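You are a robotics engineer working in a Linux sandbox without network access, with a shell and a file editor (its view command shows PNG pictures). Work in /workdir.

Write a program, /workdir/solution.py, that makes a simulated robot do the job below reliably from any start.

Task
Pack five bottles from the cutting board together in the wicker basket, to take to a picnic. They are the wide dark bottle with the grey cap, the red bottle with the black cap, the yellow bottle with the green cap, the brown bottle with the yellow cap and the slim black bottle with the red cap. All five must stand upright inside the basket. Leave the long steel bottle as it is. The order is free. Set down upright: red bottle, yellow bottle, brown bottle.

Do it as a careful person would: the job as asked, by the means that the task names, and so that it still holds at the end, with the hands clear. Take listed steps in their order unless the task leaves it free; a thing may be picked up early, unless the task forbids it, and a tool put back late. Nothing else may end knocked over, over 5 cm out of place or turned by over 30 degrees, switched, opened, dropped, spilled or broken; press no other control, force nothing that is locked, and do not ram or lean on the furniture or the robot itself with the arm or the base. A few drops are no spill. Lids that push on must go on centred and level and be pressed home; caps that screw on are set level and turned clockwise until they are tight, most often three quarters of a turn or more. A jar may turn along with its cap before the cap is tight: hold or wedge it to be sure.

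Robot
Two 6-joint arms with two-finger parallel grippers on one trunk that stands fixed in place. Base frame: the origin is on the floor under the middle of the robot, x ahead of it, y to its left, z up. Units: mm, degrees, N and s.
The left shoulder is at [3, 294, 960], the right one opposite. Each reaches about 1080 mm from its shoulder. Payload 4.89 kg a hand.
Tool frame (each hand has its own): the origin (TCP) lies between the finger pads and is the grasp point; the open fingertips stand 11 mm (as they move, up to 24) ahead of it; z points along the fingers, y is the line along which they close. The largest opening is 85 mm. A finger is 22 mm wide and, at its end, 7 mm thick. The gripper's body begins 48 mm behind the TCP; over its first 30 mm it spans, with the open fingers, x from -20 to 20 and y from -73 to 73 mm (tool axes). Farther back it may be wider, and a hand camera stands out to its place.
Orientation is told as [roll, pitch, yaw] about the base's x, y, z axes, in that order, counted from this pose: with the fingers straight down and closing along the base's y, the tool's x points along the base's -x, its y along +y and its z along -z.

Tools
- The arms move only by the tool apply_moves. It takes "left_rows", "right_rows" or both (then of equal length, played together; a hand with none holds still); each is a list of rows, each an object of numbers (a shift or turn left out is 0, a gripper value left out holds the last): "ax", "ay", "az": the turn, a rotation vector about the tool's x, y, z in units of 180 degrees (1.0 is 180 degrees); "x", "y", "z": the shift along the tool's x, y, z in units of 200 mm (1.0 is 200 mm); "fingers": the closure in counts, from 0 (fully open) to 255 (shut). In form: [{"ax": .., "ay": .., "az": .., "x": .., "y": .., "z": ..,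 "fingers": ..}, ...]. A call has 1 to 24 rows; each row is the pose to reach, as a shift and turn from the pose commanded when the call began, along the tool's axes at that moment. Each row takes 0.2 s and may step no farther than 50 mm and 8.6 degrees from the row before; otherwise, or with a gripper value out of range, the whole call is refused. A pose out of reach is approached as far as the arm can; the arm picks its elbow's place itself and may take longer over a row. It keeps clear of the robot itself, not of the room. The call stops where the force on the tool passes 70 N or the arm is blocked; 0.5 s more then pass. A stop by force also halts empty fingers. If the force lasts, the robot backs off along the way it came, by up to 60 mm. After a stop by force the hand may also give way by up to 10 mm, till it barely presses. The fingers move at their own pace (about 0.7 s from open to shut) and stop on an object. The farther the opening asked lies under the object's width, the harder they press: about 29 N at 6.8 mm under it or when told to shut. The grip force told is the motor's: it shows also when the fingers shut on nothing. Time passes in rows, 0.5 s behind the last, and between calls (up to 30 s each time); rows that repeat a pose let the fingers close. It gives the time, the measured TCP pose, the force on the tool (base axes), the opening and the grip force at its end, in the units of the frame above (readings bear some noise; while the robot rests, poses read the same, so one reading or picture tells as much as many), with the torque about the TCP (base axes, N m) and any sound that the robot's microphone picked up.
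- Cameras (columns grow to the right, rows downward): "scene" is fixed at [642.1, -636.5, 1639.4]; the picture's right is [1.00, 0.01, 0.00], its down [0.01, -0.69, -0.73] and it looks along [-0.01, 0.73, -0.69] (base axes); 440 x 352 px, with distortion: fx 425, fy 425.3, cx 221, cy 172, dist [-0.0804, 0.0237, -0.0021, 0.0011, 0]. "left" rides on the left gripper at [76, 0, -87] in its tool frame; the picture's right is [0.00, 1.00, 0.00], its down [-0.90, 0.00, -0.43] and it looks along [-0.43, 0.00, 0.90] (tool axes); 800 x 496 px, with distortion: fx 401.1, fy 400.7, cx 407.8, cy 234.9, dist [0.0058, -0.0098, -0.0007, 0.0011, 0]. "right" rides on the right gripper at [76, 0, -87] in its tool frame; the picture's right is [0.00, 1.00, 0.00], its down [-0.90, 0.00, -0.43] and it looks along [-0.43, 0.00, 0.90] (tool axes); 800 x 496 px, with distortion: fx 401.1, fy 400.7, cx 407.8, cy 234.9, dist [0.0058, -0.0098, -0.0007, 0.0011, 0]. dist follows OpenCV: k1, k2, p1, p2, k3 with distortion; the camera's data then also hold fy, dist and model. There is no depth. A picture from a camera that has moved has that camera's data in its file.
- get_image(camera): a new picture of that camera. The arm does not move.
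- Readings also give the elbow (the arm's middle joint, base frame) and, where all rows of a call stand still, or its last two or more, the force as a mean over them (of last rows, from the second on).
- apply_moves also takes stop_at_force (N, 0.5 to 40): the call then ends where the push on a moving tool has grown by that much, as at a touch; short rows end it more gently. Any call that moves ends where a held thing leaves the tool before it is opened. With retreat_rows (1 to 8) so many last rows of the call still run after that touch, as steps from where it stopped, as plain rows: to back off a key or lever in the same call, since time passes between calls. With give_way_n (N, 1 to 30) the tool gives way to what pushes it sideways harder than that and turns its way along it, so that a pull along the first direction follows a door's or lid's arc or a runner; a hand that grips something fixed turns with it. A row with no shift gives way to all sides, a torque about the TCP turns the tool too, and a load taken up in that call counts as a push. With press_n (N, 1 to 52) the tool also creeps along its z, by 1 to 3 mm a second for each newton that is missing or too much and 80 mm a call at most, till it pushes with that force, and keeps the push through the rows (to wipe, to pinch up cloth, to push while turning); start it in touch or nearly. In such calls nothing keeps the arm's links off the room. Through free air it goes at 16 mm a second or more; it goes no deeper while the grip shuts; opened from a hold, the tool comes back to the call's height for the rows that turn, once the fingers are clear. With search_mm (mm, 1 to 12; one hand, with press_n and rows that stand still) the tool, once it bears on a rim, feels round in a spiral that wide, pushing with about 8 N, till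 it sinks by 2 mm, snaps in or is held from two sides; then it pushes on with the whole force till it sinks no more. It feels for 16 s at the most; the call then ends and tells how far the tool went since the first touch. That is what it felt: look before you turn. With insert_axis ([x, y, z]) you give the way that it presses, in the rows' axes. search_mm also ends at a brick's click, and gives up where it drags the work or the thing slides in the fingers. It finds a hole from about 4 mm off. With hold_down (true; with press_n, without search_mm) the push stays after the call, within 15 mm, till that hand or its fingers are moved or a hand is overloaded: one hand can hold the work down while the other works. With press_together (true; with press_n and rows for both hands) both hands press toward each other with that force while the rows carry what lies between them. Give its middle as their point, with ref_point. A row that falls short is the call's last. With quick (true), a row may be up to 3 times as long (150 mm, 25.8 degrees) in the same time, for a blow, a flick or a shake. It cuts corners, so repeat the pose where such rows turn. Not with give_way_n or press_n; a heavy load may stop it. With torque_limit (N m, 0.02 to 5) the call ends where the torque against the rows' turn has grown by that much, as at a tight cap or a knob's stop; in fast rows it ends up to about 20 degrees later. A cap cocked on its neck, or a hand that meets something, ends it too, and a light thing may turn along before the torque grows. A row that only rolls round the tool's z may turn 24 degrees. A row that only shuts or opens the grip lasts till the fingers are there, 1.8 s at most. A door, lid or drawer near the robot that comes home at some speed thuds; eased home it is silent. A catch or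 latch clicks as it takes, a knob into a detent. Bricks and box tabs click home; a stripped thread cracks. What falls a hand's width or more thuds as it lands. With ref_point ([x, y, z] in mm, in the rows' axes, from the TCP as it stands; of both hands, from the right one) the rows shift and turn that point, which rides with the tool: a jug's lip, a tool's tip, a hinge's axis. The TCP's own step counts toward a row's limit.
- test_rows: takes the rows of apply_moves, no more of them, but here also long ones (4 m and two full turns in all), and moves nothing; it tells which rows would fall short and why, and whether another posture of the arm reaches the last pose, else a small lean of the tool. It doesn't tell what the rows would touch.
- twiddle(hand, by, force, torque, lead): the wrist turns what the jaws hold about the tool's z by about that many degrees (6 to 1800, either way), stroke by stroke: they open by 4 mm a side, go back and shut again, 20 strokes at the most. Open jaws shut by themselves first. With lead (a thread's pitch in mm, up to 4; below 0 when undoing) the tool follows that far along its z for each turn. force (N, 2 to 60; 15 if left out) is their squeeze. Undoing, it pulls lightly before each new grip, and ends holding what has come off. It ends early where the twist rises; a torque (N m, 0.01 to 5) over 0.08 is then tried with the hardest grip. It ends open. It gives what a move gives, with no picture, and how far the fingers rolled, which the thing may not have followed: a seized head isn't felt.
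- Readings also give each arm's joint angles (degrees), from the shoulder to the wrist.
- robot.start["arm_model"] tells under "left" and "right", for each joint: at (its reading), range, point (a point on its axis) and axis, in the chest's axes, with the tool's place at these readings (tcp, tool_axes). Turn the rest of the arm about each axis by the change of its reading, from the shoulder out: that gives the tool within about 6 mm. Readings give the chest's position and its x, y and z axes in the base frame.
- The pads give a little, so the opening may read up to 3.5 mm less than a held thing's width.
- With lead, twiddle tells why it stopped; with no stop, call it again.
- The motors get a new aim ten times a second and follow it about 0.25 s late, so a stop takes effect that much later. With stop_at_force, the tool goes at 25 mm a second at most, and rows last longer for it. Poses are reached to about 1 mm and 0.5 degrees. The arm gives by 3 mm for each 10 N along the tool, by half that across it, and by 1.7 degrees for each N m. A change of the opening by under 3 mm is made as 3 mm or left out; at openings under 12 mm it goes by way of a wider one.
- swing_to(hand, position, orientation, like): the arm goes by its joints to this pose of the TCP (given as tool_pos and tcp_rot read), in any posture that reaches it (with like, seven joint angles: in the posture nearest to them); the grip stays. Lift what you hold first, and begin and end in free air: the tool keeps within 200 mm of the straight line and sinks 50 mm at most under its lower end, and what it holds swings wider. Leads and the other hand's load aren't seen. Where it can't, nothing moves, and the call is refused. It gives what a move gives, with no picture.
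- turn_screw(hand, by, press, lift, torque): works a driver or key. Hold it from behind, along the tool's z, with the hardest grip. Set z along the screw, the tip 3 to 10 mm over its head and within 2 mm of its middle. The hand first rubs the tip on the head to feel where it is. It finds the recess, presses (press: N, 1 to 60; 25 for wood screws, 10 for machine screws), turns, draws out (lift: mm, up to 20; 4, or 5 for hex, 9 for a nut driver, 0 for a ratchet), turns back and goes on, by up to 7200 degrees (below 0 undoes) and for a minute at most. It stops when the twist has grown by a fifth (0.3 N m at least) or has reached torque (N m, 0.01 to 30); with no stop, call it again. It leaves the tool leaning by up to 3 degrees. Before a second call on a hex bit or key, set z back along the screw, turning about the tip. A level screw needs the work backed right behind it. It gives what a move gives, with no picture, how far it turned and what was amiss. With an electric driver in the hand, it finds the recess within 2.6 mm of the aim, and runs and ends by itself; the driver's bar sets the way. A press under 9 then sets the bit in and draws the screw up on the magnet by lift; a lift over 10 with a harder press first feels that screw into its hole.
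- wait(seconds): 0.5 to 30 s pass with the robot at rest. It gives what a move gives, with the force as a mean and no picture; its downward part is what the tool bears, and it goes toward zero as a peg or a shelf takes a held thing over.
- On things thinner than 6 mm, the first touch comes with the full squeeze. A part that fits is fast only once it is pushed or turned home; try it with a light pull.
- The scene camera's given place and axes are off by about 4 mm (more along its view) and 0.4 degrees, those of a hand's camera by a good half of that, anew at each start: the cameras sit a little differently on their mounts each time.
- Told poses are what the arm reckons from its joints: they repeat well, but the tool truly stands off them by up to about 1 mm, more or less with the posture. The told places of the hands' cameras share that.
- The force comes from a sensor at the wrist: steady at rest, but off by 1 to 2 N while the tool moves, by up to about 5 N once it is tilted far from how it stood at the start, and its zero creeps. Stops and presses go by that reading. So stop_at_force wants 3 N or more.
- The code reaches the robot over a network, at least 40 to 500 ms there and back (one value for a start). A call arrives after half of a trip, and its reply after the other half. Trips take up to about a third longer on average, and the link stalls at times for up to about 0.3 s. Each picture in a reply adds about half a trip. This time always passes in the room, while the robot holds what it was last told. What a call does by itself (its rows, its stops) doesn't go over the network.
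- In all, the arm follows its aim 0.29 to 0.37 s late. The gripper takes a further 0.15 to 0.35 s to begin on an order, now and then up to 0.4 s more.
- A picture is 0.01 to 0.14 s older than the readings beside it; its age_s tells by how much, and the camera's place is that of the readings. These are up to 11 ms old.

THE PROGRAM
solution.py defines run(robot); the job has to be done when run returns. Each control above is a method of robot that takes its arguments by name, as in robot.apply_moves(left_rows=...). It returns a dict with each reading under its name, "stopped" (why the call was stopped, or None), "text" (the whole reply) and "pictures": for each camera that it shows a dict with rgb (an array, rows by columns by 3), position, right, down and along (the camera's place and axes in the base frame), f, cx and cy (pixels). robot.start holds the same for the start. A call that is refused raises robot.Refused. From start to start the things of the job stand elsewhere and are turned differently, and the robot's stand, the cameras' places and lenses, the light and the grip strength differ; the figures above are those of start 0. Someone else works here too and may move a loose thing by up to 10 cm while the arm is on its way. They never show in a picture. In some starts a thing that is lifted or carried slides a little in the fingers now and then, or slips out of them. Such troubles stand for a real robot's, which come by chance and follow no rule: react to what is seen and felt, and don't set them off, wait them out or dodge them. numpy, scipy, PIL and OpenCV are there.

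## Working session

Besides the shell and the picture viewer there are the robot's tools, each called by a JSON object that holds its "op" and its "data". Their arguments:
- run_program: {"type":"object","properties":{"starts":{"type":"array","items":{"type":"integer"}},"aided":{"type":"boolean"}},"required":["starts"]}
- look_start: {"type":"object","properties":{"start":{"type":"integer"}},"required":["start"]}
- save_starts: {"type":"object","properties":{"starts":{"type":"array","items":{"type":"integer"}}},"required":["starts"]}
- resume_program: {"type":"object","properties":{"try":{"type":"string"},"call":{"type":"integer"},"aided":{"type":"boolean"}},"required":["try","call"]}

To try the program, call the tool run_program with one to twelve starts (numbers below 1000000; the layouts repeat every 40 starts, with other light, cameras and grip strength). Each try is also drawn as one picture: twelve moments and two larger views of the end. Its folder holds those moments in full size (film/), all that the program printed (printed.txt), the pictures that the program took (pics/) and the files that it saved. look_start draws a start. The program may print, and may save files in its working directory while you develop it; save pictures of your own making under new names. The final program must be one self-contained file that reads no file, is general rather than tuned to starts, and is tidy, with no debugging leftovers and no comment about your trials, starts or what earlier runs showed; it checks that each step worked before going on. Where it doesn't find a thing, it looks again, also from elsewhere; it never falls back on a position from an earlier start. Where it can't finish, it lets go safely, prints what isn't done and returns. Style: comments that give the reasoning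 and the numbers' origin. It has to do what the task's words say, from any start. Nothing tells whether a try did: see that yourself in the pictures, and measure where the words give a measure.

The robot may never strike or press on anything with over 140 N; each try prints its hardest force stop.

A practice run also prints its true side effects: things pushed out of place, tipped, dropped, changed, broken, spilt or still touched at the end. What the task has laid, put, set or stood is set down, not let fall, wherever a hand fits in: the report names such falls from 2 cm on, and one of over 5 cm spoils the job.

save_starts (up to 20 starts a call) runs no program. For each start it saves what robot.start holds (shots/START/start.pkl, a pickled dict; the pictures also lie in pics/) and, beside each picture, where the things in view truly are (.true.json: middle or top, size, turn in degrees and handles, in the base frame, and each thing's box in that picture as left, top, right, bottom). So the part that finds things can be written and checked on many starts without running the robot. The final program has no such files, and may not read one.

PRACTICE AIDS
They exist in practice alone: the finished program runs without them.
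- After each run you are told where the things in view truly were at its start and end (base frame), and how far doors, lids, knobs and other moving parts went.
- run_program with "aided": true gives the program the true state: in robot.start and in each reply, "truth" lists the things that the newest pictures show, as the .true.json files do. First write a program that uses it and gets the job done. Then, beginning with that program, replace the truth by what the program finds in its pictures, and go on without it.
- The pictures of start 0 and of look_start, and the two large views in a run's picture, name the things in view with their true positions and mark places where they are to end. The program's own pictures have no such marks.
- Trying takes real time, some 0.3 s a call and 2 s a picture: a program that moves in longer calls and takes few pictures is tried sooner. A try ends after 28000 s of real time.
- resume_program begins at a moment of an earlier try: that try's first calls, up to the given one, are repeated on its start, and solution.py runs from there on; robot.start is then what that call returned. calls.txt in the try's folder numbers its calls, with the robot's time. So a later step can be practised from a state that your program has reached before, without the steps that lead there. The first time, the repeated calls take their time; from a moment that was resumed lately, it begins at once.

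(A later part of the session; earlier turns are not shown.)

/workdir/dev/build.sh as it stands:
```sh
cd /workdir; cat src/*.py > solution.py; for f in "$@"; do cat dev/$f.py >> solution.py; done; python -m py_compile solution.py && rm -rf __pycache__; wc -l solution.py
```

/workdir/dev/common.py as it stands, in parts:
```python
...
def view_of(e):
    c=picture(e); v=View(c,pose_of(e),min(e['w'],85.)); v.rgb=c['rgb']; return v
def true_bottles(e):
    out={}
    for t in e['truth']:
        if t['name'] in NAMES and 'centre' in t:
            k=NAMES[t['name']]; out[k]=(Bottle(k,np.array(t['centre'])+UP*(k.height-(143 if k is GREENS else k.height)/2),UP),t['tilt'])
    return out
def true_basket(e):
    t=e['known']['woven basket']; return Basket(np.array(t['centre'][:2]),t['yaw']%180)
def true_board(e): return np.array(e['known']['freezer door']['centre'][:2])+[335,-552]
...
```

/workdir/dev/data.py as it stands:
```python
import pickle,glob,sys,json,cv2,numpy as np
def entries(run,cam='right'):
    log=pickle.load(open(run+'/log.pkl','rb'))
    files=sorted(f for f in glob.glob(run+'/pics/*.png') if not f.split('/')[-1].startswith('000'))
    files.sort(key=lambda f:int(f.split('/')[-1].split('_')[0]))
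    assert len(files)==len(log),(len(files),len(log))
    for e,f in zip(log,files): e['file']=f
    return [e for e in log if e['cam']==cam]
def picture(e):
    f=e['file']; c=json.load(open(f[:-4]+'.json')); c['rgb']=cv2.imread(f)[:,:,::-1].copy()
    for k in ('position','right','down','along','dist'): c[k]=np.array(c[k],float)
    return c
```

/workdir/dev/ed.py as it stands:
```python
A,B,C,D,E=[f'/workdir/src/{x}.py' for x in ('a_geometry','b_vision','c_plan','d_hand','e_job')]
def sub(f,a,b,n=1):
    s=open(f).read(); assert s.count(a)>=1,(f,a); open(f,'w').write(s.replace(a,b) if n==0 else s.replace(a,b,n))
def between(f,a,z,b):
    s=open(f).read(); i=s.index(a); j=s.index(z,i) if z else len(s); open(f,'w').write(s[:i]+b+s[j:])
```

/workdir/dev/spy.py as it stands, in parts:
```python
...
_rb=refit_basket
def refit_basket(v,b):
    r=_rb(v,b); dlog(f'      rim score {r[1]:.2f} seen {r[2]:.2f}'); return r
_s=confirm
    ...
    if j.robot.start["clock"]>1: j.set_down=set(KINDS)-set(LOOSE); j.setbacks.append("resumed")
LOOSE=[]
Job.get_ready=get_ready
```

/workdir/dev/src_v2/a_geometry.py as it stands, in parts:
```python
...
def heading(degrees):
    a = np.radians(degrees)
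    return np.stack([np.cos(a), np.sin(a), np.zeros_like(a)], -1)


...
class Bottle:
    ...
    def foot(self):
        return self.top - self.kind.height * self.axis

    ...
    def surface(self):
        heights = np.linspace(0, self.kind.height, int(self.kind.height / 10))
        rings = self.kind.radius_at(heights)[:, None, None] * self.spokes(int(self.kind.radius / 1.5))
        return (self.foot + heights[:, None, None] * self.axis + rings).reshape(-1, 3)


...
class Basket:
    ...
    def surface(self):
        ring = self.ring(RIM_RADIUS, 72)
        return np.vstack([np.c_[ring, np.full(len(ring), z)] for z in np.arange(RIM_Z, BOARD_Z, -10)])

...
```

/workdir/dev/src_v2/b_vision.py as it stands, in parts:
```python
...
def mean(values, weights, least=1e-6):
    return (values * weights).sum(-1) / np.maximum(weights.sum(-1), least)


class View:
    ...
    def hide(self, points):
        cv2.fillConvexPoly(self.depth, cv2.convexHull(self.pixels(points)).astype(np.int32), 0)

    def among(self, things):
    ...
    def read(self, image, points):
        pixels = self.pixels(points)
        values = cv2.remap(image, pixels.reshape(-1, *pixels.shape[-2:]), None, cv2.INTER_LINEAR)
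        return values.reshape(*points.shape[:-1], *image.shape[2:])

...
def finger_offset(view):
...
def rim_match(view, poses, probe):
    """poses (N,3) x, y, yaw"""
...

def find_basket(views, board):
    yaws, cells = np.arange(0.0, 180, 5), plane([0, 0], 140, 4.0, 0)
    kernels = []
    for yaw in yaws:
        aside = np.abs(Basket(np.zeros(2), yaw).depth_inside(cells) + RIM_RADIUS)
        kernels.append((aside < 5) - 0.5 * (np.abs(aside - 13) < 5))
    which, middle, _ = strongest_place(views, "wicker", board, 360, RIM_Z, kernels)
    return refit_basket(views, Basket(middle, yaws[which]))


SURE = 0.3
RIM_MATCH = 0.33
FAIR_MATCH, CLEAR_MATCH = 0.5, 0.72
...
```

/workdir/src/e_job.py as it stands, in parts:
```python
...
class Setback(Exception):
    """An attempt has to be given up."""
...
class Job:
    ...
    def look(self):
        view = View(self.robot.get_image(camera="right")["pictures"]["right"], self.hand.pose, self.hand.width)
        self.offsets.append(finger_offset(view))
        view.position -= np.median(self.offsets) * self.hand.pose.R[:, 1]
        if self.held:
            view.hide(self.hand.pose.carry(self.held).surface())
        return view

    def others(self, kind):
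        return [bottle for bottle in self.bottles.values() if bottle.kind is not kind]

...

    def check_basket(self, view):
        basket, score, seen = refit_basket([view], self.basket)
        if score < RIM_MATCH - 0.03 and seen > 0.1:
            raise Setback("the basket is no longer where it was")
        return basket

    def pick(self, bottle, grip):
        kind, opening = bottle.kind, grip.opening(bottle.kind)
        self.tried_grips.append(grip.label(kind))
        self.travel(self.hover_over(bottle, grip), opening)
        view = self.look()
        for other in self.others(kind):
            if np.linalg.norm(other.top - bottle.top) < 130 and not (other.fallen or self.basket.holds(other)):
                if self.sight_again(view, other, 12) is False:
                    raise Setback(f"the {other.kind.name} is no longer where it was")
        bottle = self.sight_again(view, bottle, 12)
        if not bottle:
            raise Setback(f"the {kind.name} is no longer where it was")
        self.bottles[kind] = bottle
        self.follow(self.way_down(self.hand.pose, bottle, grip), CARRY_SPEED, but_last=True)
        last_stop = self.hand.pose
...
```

```bash
cd /workdir; cat > /tmp/e.py <<'E'
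exec(open('/workdir/dev/ed.py').read())
between(B,'def refit_basket','def find_basket','''def refit_basket(views, basket, trust=0.0):
    pose = first = np.array([*basket.middle, basket.yaw])
    grid = np.array(list(itertools.product(np.arange(-3.0, 4), repeat=3))) * [1, 1, 0.7]
    for step, probe in ((2.0, 2.5), (0.7, 1.3), (0.25, 1.3)):
        poses = pose + step * grid
        evidence = sum(np.prod(rim_match(view, poses, probe), 0) for view in views)
        pose = poses[(evidence - trust * np.square((poses - first) * [1, 1, 6]).sum(1)).argmax()]
    scores, seen = np.moveaxis([rim_match(view, pose[None], 2.5) for view in views], 0, -1)[:, 0]
    return Basket(pose[:2], pose[2]), mean(scores, seen), seen.max()


''')
between(E,'    def check_basket','    def pick','''    def check_basket(self, view):
        basket, score, seen = refit_basket([view.among(self.bottles.values())], self.basket, trust=0.002)
        if score < RIM_MATCH - 0.06 and seen > 0.15:
            raise Setback("the basket is no longer where it was")
        return basket

''')
sub(E,'''        view = self.look()
        for other in self.others(kind):''','''        view = self.look()
        self.check_basket(view)
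        for other in self.others(kind):''')
sub('/workdir/dev/spy.py','''def refit_basket(v,b):
    r=_rb(v,b);''','''def refit_basket(v,b,trust=0.):
    r=_rb(v,b,trust);''')
E
python /tmp/e.py
cat > dev/tbfuse3.py <<'E'
import sys,time,pickle,os; sys.path.insert(0,'/workdir/dev')
from common import *
from multiprocessing import Pool
np.set_printoptions(precision=2,suppress=True,linewidth=200)
def err(f,b): return [np.linalg.norm(f.middle-b.middle),abs((f.yaw-b.yaw+90)%180-90)]
def do(r):
    out=[]; offs=[]; V=[]; prev=False; rng=np.random.default_rng(0)
    for e in entries('/workdir/runs/'+r)[1:]:
        if 'woven basket' not in e['known']: continue
        v=view_of(e); offs.append(finger_offset(v)); v.position-=np.median(offs)*v.pose.R[:,1]; b=true_basket(e)
        if e['p'][2]>1350:
            V=(V if prev else [])+[v]; prev=True; b0,s,n=find_basket(V,true_board(e)); out.append(['survey',*err(b0,b),s,n,0,0]); continue
        prev=False
        e2=dict(e,truth=list(e['known'].values())); B=[b for b,_ in true_bottles(e2).values()]
        if 20<e['w']<33 or 57<e['w']<60:
            h=max(B,key=lambda b:b.foot[2]); v.hide(h.surface()); B.remove(h); what='carry'
        elif e['p'][2]>1135: what='hover'
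        else: continue
        f,s,n=refit_basket([v.among(B)],b0,0.002)
        wb=Basket(b.middle+rng.uniform(18,100)*heading(rng.uniform(0,360))[:2],b.yaw)
        out.append([what,*err(f,b),s,n,*refit_basket([v.among(B)],wb,0.002)[1:]])
    return out
if __name__=='__main__':
    with Pool(2) as p: R=sum(p.map(do,[f'017_start{s}' for s in (90,91,92,93,94,95,96,97,98,121)]+[f'009_start{i}' for i in range(40,50)]),[])
    for w in ('survey','hover','carry'):
        A=np.array([r[1:] for r in R if r[0]==w]); print(w,len(A),np.percentile(A[:,0],[50,90,100]),np.percentile(A[:,1],[50,90,100]),'low scores',np.sort(A[A[:,3]>0.15,2])[:6],'wrong',np.sort(A[A[:,5]>0.15,4])[::-1][:8],(A[:,5]>.15).sum())
E
time OMP_NUM_THREADS=1 python dev/tbfuse3.py
```

```text
survey 242 [1.93 3.46 6.49] [0.17 0.49 1.58] low scores [0.48 0.48 0.48 0.48 0.48 0.48] wrong [] 0
hover 106 [2.31 3.95 6.49] [0.17 0.5  1.58] low scores [0.29 0.32 0.4  0.41 0.43 0.44] wrong [0.57 0.36 0.23 0.22 0.2  0.15 0.15 0.13] 54
carry 99 [1.77 3.26 4.56] [0.17 0.51 1.58] low scores [0.4  0.43 0.43 0.45 0.46 0.46] wrong [0.6  0.28 0.28 0.27 0.26 0.26 0.26 0.25] 88
real	0m44.654s
user	1m22.116s
sys	0m0.597s
```

```bash
cd /workdir; cat > /tmp/e.py <<'E'
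exec(open('/workdir/dev/ed.py').read())
sub(E,'score < RIM_MATCH - 0.06 and seen > 0.15','score < RIM_GONE and seen > 0.15')
sub(B,'RIM_MATCH = 0.33','RIM_MATCH, RIM_GONE = 0.33, 0.25')
E
grep -n "RIM_MATCH\|RIM_GONE\|trust" src/*.py dev/spy.py; grep -q RIM_GONE src/b_vision.py || python /tmp/e.py; grep -n "RIM_GONE\|check_basket" src/*.py; sh dev/build.sh spy; sed -n 110,120p runs/010_start80/calls.txt | cut -c1-150
```

```text
src/b_vision.py:207:def refit_basket(views, basket, trust=0.0):
src/b_vision.py:213:        pose = poses[(evidence - trust * np.square((poses - first) * [1, 1, 6]).sum(1)).argmax()]
src/b_vision.py:229:RIM_MATCH = 0.33
src/e_job.py:96:            if score > RIM_MATCH and seen > 0.6:
src/e_job.py:168:        basket, score, seen = refit_basket([view.among(self.bottles.values())], self.basket, trust=0.002)
src/e_job.py:169:        if score < RIM_MATCH - 0.06 and seen > 0.15:
dev/spy.py:62:def refit_basket(v,b,trust=0.):
dev/spy.py:63:    r=_rb(v,b,trust); dlog(f'      rim score {r[1]:.2f} seen {r[2]:.2f}'); return r
src/b_vision.py:229:RIM_MATCH, RIM_GONE = 0.33, 0.25
src/e_job.py:167:    def check_basket(self, view):
src/e_job.py:169:        if score < RIM_GONE and seen > 0.15:
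src/e_job.py:178:        self.check_basket(view)
src/e_job.py:239:            self.follow_basket(self.check_basket(view))
1489 solution.py
110 328.7 s apply_moves
111 329.0 s get_image
112 332.2 s apply_moves
113 332.6 s get_image
114 335.3 s apply_moves
115 335.6 s get_image
116 338.3 s apply_moves
```

{"op": "resume_program", "data": {"try": "010_start80", "call": 116, "aided": true}}

```text
start 80: the program ran to its end; ended at 694 s after 123 calls; force stops 0; side effects: none; picture: runs/018_start80/film.png
truly, at the start (base frame, mm): greens bottle middle [837.0, -164.0, 1005.0], turned 128.0 degrees; woven basket top [680.0, -140.0, 939.0], turned -90.0 degrees; hot sauce bottle middle [661.0, 85.0, 1009.0], turned -96.0 degrees; lemon juice bottle middle [732.0, 77.0, 1004.0], turned 173.0 degrees; sesame oil bottle middle [821.0, 17.0, 1009.0], turned -1.0 degrees; soy sauce bottle middle [897.0, 103.0, 1023.0], turned -96.0 degrees; freezer door middle [475.0, 494.0, 1319.0], turned to 0.0 degrees (shut 0.0, open 115.0); sweetener box middle [614.0, -645.0, 992.0], turned -98.0 degrees; dish soap trigger middle [512.0, -978.0, 1143.0], turned to -0.0 degrees (shut 0.0, open 22.0); lip balm pot middle [522.0, 346.0, 1573.0], turned -90.0 degrees; coffee scoop middle [586.0, 206.0, 1572.0], turned -124.0 degrees
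truly, at the end (base frame, mm): greens bottle middle [698.0, -104.0, 1011.0], turned 108.0 degrees; hot sauce bottle middle [642.0, -144.0, 1014.0], turned 52.0 degrees; lemon juice bottle middle [646.0, -204.0, 1009.0], turned -141.0 degrees; sesame oil bottle middle [644.0, -73.0, 1014.0], turned 59.0 degrees; soy sauce bottle middle [706.0, -183.0, 1029.0], turned 125.0 degrees; greens bottle cap middle [698.0, -104.0, 1078.0], turned 108.0 degrees; freezer door middle [475.0, 494.0, 1319.0], turned to 0.0 degrees (shut 0.0, open 115.0); lip balm pot middle [522.0, 346.0, 1573.0], turned -90.0 degrees; coffee scoop middle [586.0, 206.0, 1572.0], turned -124.0 degrees; portafilter middle [668.0, 206.0, 1581.0], turned -104.0 degrees; woven basket middle [679.0, -141.0, 984.0], turned -90.0 degrees; magnesium bottle cap middle [532.0, 373.0, 1599.0], turned -7.0 degrees; microwave start key middle [724.0, 221.0, 1598.0], slid to -0.0 (shut 0.0, open 3.0); cinnamon bottle middle [560.0, 289.0, 1616.0], turned -110.0 degrees
truly, parts that move: freezer door turns from 0 (shut) to 115 (open) degrees: 0 at the start, 0 to 0 on the way, 0 at the end; dish soap trigger turns from 0 (shut) to 22 (open) degrees: -0 at the start, -0 to -0 on the way, -0 at the end; faucet spout turns from 0 (shut) to 95 (open) degrees: 0 at the start, 0 to 0 on the way, 0 at the end; faucet lever turns from 0 (shut) to 32 (open) degrees: -0 at the start, -0 to -0 on the way, -0 at the end; microwave start key slides from 0 (shut) to 3 (open) mm: -0 at the start, -0 to -0 on the way, -0 at the end
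All five bottles stand in the basket.
```

{"op": "resume_program", "data": {"try": "010_start57", "call": 46, "aided": true}}

```text
start 57: the program ran to its end; ended at 504 s after 141 calls; force stops 0; side effects: none; picture: runs/019_start57/film.png
truly, at the start (base frame, mm): greens bottle middle [890.0, -77.0, 1005.0], turned -156.0 degrees; woven basket top [748.0, -88.0, 939.0], turned 87.0 degrees; hot sauce bottle middle [823.0, 148.0, 1009.0], turned -87.0 degrees; lemon juice bottle middle [892.0, 91.0, 1004.0], turned -67.0 degrees; sesame oil bottle middle [685.0, 216.0, 1009.0], turned -6.0 degrees; soy sauce bottle middle [826.0, 219.0, 1024.0], turned 18.0 degrees; woven basket middle [748.0, -88.0, 984.0], turned 87.0 degrees; freezer door middle [525.0, 594.0, 1319.0], turned to 0.0 degrees (shut 0.0, open 115.0); greens bottle cap middle [890.0, -77.0, 1072.0], turned -156.0 degrees; sweetener box middle [664.0, -545.0, 992.0], turned -98.0 degrees
truly, at the end (base frame, mm): greens bottle middle [729.0, -49.0, 1011.0], turned -96.0 degrees; hot sauce bottle middle [790.0, -27.0, 1014.0], turned -176.0 degrees; lemon juice bottle middle [774.0, -145.0, 1009.0], turned -27.0 degrees; sesame oil bottle middle [783.0, -89.0, 1014.0], turned 24.0 degrees; soy sauce bottle middle [717.0, -125.0, 1029.0], turned -2.0 degrees; greens bottle cap middle [730.0, -49.0, 1078.0], turned -96.0 degrees; woven basket middle [748.0, -88.0, 984.0], turned 87.0 degrees; freezer door middle [525.0, 594.0, 1319.0], turned to 0.0 degrees (shut 0.0, open 115.0)
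truly, parts that move: freezer door turns from 0 (shut) to 115 (open) degrees: 0 at the start, 0 to 0 on the way, 0 at the end; faucet spout turns from 0 (shut) to 95 (open) degrees: 0 at the start, 0 to 0 on the way, 0 at the end; faucet lever turns from 0 (shut) to 32 (open) degrees: -0 at the start, -0 to -0 on the way, -0 at the end
All five bottles stand in the basket.
```

{"op": "resume_program", "data": {"try": "010_start55", "call": 28, "aided": true}}

```text
start 55: the program ran to its end; ended at 772 s after 233 calls; force stops 0; side effects: none; picture: runs/020_start55/film.png
truly, at the start (base frame, mm): greens bottle middle [842.0, 57.0, 1005.0], turned -159.0 degrees; woven basket top [680.0, -90.0, 939.0], turned -90.0 degrees; hot sauce bottle middle [645.0, 60.0, 1009.0], turned -90.0 degrees; lemon juice bottle middle [645.0, 166.0, 1004.0], turned 131.0 degrees; sesame oil bottle middle [735.0, 135.0, 1009.0], turned -90.0 degrees; soy sauce bottle middle [839.0, -70.0, 1024.0], turned -138.0 degrees; woven basket middle [680.0, -90.0, 984.0], turned -90.0 degrees; freezer door middle [475.0, 544.0, 1319.0], turned to 0.0 degrees (shut 0.0, open 115.0); greens bottle cap middle [843.0, 57.0, 1072.0], turned -159.0 degrees; cutting board middle [810.0, -8.0, 926.0], turned -90.0 degrees; sweetener box middle [614.0, -595.0, 992.0], turned -98.0 degrees
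truly, at the end (base frame, mm): greens bottle middle [703.0, -59.0, 1011.0], turned -89.0 degrees; hot sauce bottle middle [643.0, -28.0, 1014.0], turned -109.0 degrees; lemon juice bottle middle [646.0, -147.0, 1009.0], turned 121.0 degrees; sesame oil bottle middle [644.0, -90.0, 1014.0], turned 104.0 degrees; soy sauce bottle middle [705.0, -137.0, 1029.0], turned -128.0 degrees; greens bottle cap middle [703.0, -59.0, 1078.0], turned -89.0 degrees; freezer door middle [475.0, 544.0, 1319.0], turned to 0.0 degrees (shut 0.0, open 115.0); woven basket middle [680.0, -90.0, 984.0], turned -90.0 degrees
truly, parts that move: freezer door turns from 0 (shut) to 115 (open) degrees: 0 at the start, 0 to 0 on the way, 0 at the end; faucet spout turns from 0 (shut) to 95 (open) degrees: 0 at the start, 0 to 0 on the way, 0 at the end; faucet lever turns from 0 (shut) to 32 (open) degrees: -0 at the start, -0 to -0 on the way, -0 at the end
Looking again: the brown bottle was not between the fingers.
Looking again: there is no free way.
All five bottles stand in the basket.
```

```bash
cd /workdir; grep -n -E "^[<!] (choose_rescue [a-z]|pick|lower|survey|put_back|rescue)|^!" runs/020_start55/dev.log | cut -c1-230 | head -40
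```

```text
17:< survey views 4 off 1.75 board [808.  -4.] basket err (array([1., 3.]), np.float64(0.0)) wide[0.  3.5 2. ] slim[-0.1  2.9  0. ] yellow[-1.8  4.   0. ] red[-0.4  3.1  0. ] brown[2.4 9.7 0. ] lean 90 axis [40.  91.6  0. ]
33:< pick err [ 1.  -0.   0.6] w 31.2
52:< lower True foot [643.9 -27.2 939.1]
72:< survey views 4 off 1.80 board [808.  -4.] basket err (array([1., 3.]), np.float64(0.2)) wide[0.3 4.8 2. ] slim[-0.1  2.9  0. ] yellow[-0.9  4.3  0. ] red[0.3 3.2 0. ] brown[13.1  9.4  6.9] lean 102 axis [ 27.8  93.8 -20.7]
87:< pick err [0.9 0.5 1. ] w 31.2
107:< lower True foot [ 646.7 -146.   938.9]
127:< survey views 4 off 1.85 board [808.  -4.] basket err (array([1., 3.]), np.float64(0.2)) wide[-1.2  3.9  2. ] slim[-0.4  2.9  0. ] yellow[0.8 1.5 0. ] red[-0.   3.2  0. ] brown[2.3 9.5 0. ] lean 90 axis [40.1 91.6  0. ]
142:< pick err [0.9 0.2 0.5] w 31.2
161:< lower True foot [ 705.  -135.9  939.7]
181:< survey views 4 off 1.85 board [808.  -4.] basket err (array([1.2, 3. ]), np.float64(0.5)) wide[0.  4.8 2. ] slim[-0.2  2.1  0. ] yellow[0.7 2.  0. ] red[0.4 3.  0. ] brown[2.6 9.3 0. ] lean 90 axis [40.9 91.3  0. ]
196:< pick err [ 2.1  0.  -1.4] w 58.3
219:< lower True foot [701.8 -57.4 939.7]
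239:< survey views 4 off 1.85 board [808.  -4.] basket err (array([1.1, 3.5]), np.float64(0.3)) wide[-0.3  3.6  1. ] slim[-0.   2.3  0. ] yellow[0.9 1.8 0. ] red[0.6 2.9 0. ] brown[1.8 8.5 0. ] lean 90 axis [40.7 91.3  0. ]
245:< choose_rescue brown bottle cost 1.87 depth 68/8.0 slant 100 target [758.  86. 958.] [-50.   86.6   0. ]
253:< pick err [ 2.9 -0.   0.5] w 46.0
265:< lower True foot [796.1  21.5 957.8]
287:< survey views 4 off 1.85 board [808.  -4.] basket err (array([1. , 3.3]), np.float64(0.2)) wide[-0.6  3.3  1. ] slim[-0.   2.6  0. ] yellow[0.6 2.1 0. ] red[0.3 3.2 0. ] brown[-0.9  5.1  0. ] lean 90 axis [-54.4  83.9   0. ]
289:< choose_rescue brown bottle cost 0.94 depth 93/16 slant 70 target [ 658.  126. 1009.] [  0.   0. 100.]
304:! pick Setback('the brown bottle was not between the fingers')
323:< survey views 4 off 1.85 board [808.  -4.] basket err (array([0.2, 3.5]), np.float64(0.5)) wide[-1.2  3.   1. ] slim[-0.3  2.6  0. ] yellow[-0.6  3.3  0. ] red[-0.3  2.9  0. ] brown[-2.2  4.5  0. ] lean 90 axis [-59.   80.8  
325:< choose_rescue brown bottle cost 1.10 depth 10/8.0 slant -80 target [ 658.   66. 1009.] [  0.   0. 100.]
338:< pick err [-6.4  0.  -2.2] w 31.2
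347:< lower True foot [852.9 -33.1 958.3]
371:< survey views 4 off 1.80 board [808.  -4.] basket err (array([0.2, 2.7]), np.float64(0.4)) wide[-0.9  3.   1. ] slim[-0.   2.3  0. ] yellow[0.3 1.5 0. ] red[-0.3  2.6  0. ] brown[-1.6  3.7  1. ] lean 90 axis [-57.9  81.5   0.
373:< choose_rescue brown bottle cost 1.13 depth 10/8.0 slant 70 target [ 658.   66. 1009.] [  0.   0. 100.]
384:< pick err [ 2.   1.1 -1.7] w 31.2
410:< lower True foot [657.1  66.5 936.4]
433:< survey views 4 off 1.85 board [808.  -4.] basket err (array([0.2, 3. ]), np.float64(0.5)) wide[-0.9  3.   1. ] slim[-0.  2.  0.] yellow[0.3 1.2 0. ] red[-0.6  2.3  0. ] brown[-1.8  3.4  0. ]
448:< pick err [0.6 0.4 0.3] w 31.2
478:< lower True foot [645.3 -89.5 939.4]
499:< survey views 4 off 1.85 board [808.  -4.] basket err (array([0.2, 2.8]), np.float64(0.6)) slim[-0.2  2.3  0. ] yellow[0.1 1.6 0. ] red[-0.5  2.9  0. ] brown[-0.4  3.   0. ] wide[0.7 5.2 1. ]
```

```bash
cd /workdir; sed -n '290,305p;338,348p' runs/020_start55/dev.log | cut -c1-250
```

```text
> pick 
    [130] apply_moves t=479.1 p=[742.7, 89.0, 1154.4] o=[16.0, -19.3, -62.3] w=61.9 F=[1.0, 0.3, 0.2] T=[-0.05, 0.1, -0.01]  
    [131] picture 38
      rim score 0.63 seen 0.28
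      refit brown bottle (array([-2.6,  4. ,  0. ]), 90, array([-51.,  86.,   0.]))
    [132] apply_moves t=481.4 p=[742.8, 89.1, 1154.5] o=[13.7, -19.4, -63.8] w=61.9 F=[0.9, 0.9, -0.2] T=[-0.12, 0.06, -0.05]  
    [133] apply_moves t=485.9 p=[753.7, 83.8, 1063.8] o=[13.7, -19.4, -63.9] w=61.9 F=[0.3, 0.7, 0.8] T=[-0.07, 0.03, -0.02]  
    [134] apply_moves t=490.6 p=[764.3, 78.0, 973.0] o=[13.1, -19.4, -64.2] w=61.9 F=[0.6, 0.8, 0.5] T=[-0.09, 0.05, 0.0]  
      truth sesame oil bottle [764.0, 87.0, 958.0] -> [811.0, 20.0, 958.0] tilt 90 yaw -143.0
    [135] apply_moves t=492.0 p=[765.2, 78.3, 972.0] o=[13.7, -19.4, -63.9] w=61.9 F=[0.9, 1.1, -0.3] T=[-0.15, 0.06, -0.05]  
    [136] apply_moves t=493.5 p=[765.2, 78.4, 972.2] o=[13.7, -19.4, -63.8] w=32.9 F=[1.3, 1.0, 0.3] T=[-0.1, 0.05, -0.01]  
    [137] apply_moves t=495.1 p=[765.3, 78.4, 972.1] o=[13.7, -19.4, -63.8] w=61.6 F=[0.7, 0.7, -0.1] T=[-0.09, 0.05, -0.02]  
      truth sesame oil bottle [811.0, 20.0, 957.0] -> [812.0, 21.0, 958.0] tilt 90 yaw -143.0
    [138] apply_moves t=500.1 p=[742.5, 90.2, 1154.4] o=[13.7, -19.4, -63.8] w=61.6 F=[0.4, 0.7, -0.2] T=[-0.11, 0.02, -0.04]  
! pick Setback('the brown bottle was not between the fingers')
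    [139] apply_moves t=501.6 p=[742.2, 90.1, 1164.3] o=[13.7, -19.4, -63.8] w=61.6 F=[1.1, 0.5, 0.2] T=[-0.03, 0.12, -0.02]  
< pick err [-6.4  0.  -2.2] w 31.2
> put_back 
    [157] apply_moves t=563.5 p=[769.3, 79.8, 997.8] o=[-0.4, 9.9, 126.6] w=31.2 F=[0.4, -0.1, -1.6] T=[0.14, 0.12, -0.01]  
      truth sesame oil bottle [812.0, 21.0, 957.0] -> [813.0, 21.0, 989.0] tilt 90 yaw -144.0
> lower aim [853.2 -33.3 958. ] local [  51.7 -173.4] basket err (array([0.2, 3.5]), np.float64(0.5)) held err [-49.1  66.2]
    [158] apply_moves t=564.9 p=[769.5, 79.9, 988.4] o=[-0.4, 9.9, 126.6] w=31.2 F=[0.8, 0.9, -1.5] T=[0.03, 0.21, -0.01]  
      truth sesame oil bottle [813.0, 21.0, 989.0] -> [813.0, 21.0, 980.0] tilt 90 yaw -144.0
    [159] apply_moves t=569.6 p=[768.9, 80.0, 966.0] o=[-0.4, 10.2, 126.6] w=31.2 F=[0.2, 0.5, -0.6] T=[0.01, 0.07, 0.02] stopped in row 20 (right hand): the force on the tool changed by as much as was asked; the commanded pose now  
      truth sesame oil bottle [813.0, 21.0, 980.0] -> [812.0, 21.0, 957.0] tilt 90 yaw -144.0
< lower True foot [852.9 -33.1 958.3]
    [160] apply_moves t=570.9 p=[768.9, 80.0, 966.0] o=[-0.4, 10.2, 126.6] w=45.2 F=[0.5, 0.2, 1.1] T=[-0.02, 0.04, 0.0]  
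```

```bash
cd /workdir; sed -i 's/^LOOSE=\[\]/LOOSE=[SOY]/' dev/spy.py; sh dev/build.sh spy; tail -2 runs/010_start54/calls.txt; tail -2 runs/006_start17/calls.txt; tail -2 runs/006_start14/calls.txt; head -3 runs/006_start14/printed.txt
```

```text
1489 solution.py
65 158.7 s get_image
66 161.0 s apply_moves
215 493.6 s get_image
216 496.4 s apply_moves
204 455.5 s get_image
205 458.7 s apply_moves
Trying again: the wide dark bottle slipped out of the fingers.
Trying again: the yellow bottle does not go down to the basket's floor.
Trying again: the red bottle does not go down to the basket's floor.
```

{"op": "resume_program", "data": {"try": "010_start54", "call": 66, "aided": true}}

```text
start 54: the program ran to its end; ended at 345 s after 86 calls; force stops 0; side effects: none; picture: runs/021_start54/film.png
truly, at the start (base frame, mm): greens bottle middle [837.0, -86.0, 1005.0], turned 100.0 degrees; woven basket top [680.0, -90.0, 939.0], turned -90.0 degrees; hot sauce bottle middle [815.0, 137.0, 1009.0], turned 109.0 degrees; lemon juice bottle middle [654.0, 123.0, 1004.0], turned -100.0 degrees; sesame oil bottle middle [737.0, 155.0, 1009.0], turned 99.0 degrees; soy sauce bottle middle [813.0, 24.0, 1024.0], turned 28.0 degrees; sweetener box middle [614.0, -595.0, 992.0], turned -98.0 degrees; kitchen timer dial middle [452.0, -910.0, 953.0], turned to 0.0 degrees (shut 0.0, open 330.0); freezer door middle [475.0, 544.0, 1319.0], turned to 0.0 degrees (shut 0.0, open 115.0); pasta server middle [704.0, -744.0, 996.0], turned -88.0 degrees
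truly, at the end (base frame, mm): greens bottle middle [656.0, -135.0, 1011.0], turned 111.0 degrees; woven basket top [680.0, -94.0, 939.0], turned -89.0 degrees; hot sauce bottle middle [717.0, -155.0, 1014.0], turned -179.0 degrees; lemon juice bottle middle [709.0, -34.0, 1009.0], turned -101.0 degrees; sesame oil bottle middle [708.0, -93.0, 1014.0], turned 117.0 degrees; soy sauce bottle middle [654.0, -54.0, 1029.0], turned 11.0 degrees; greens bottle cap middle [656.0, -135.0, 1078.0], turned 111.0 degrees; freezer door middle [475.0, 544.0, 1319.0], turned to 0.0 degrees (shut 0.0, open 115.0); woven basket middle [680.0, -94.0, 984.0], turned -89.0 degrees
truly, parts that move: kitchen timer dial turns from 0 (shut) to 330 (open) degrees: 0 at the start, 0 to 0 on the way, 0 at the end; freezer door turns from 0 (shut) to 115 (open) degrees: 0 at the start, 0 to 0 on the way, 0 at the end; faucet spout turns from 0 (shut) to 95 (open) degrees: 0 at the start, 0 to 0 on the way, 0 at the end; faucet lever turns from 0 (shut) to 32 (open) degrees: -0 at the start, -0 to -0 on the way, -0 at the end; disposal switch turns from 0 (shut) to 44 (open) degrees: -0 at the start, -0 to -0 on the way, -0 at the end
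All five bottles stand in the basket.
```

```bash
cd /workdir; sed -i 's/^LOOSE=\[SOY\]/LOOSE=[]/' dev/spy.py; sh dev/build.sh spy; rm -rf dev/src_v3; cp -r src dev/src_v3
```

```text
1489 solution.py
```

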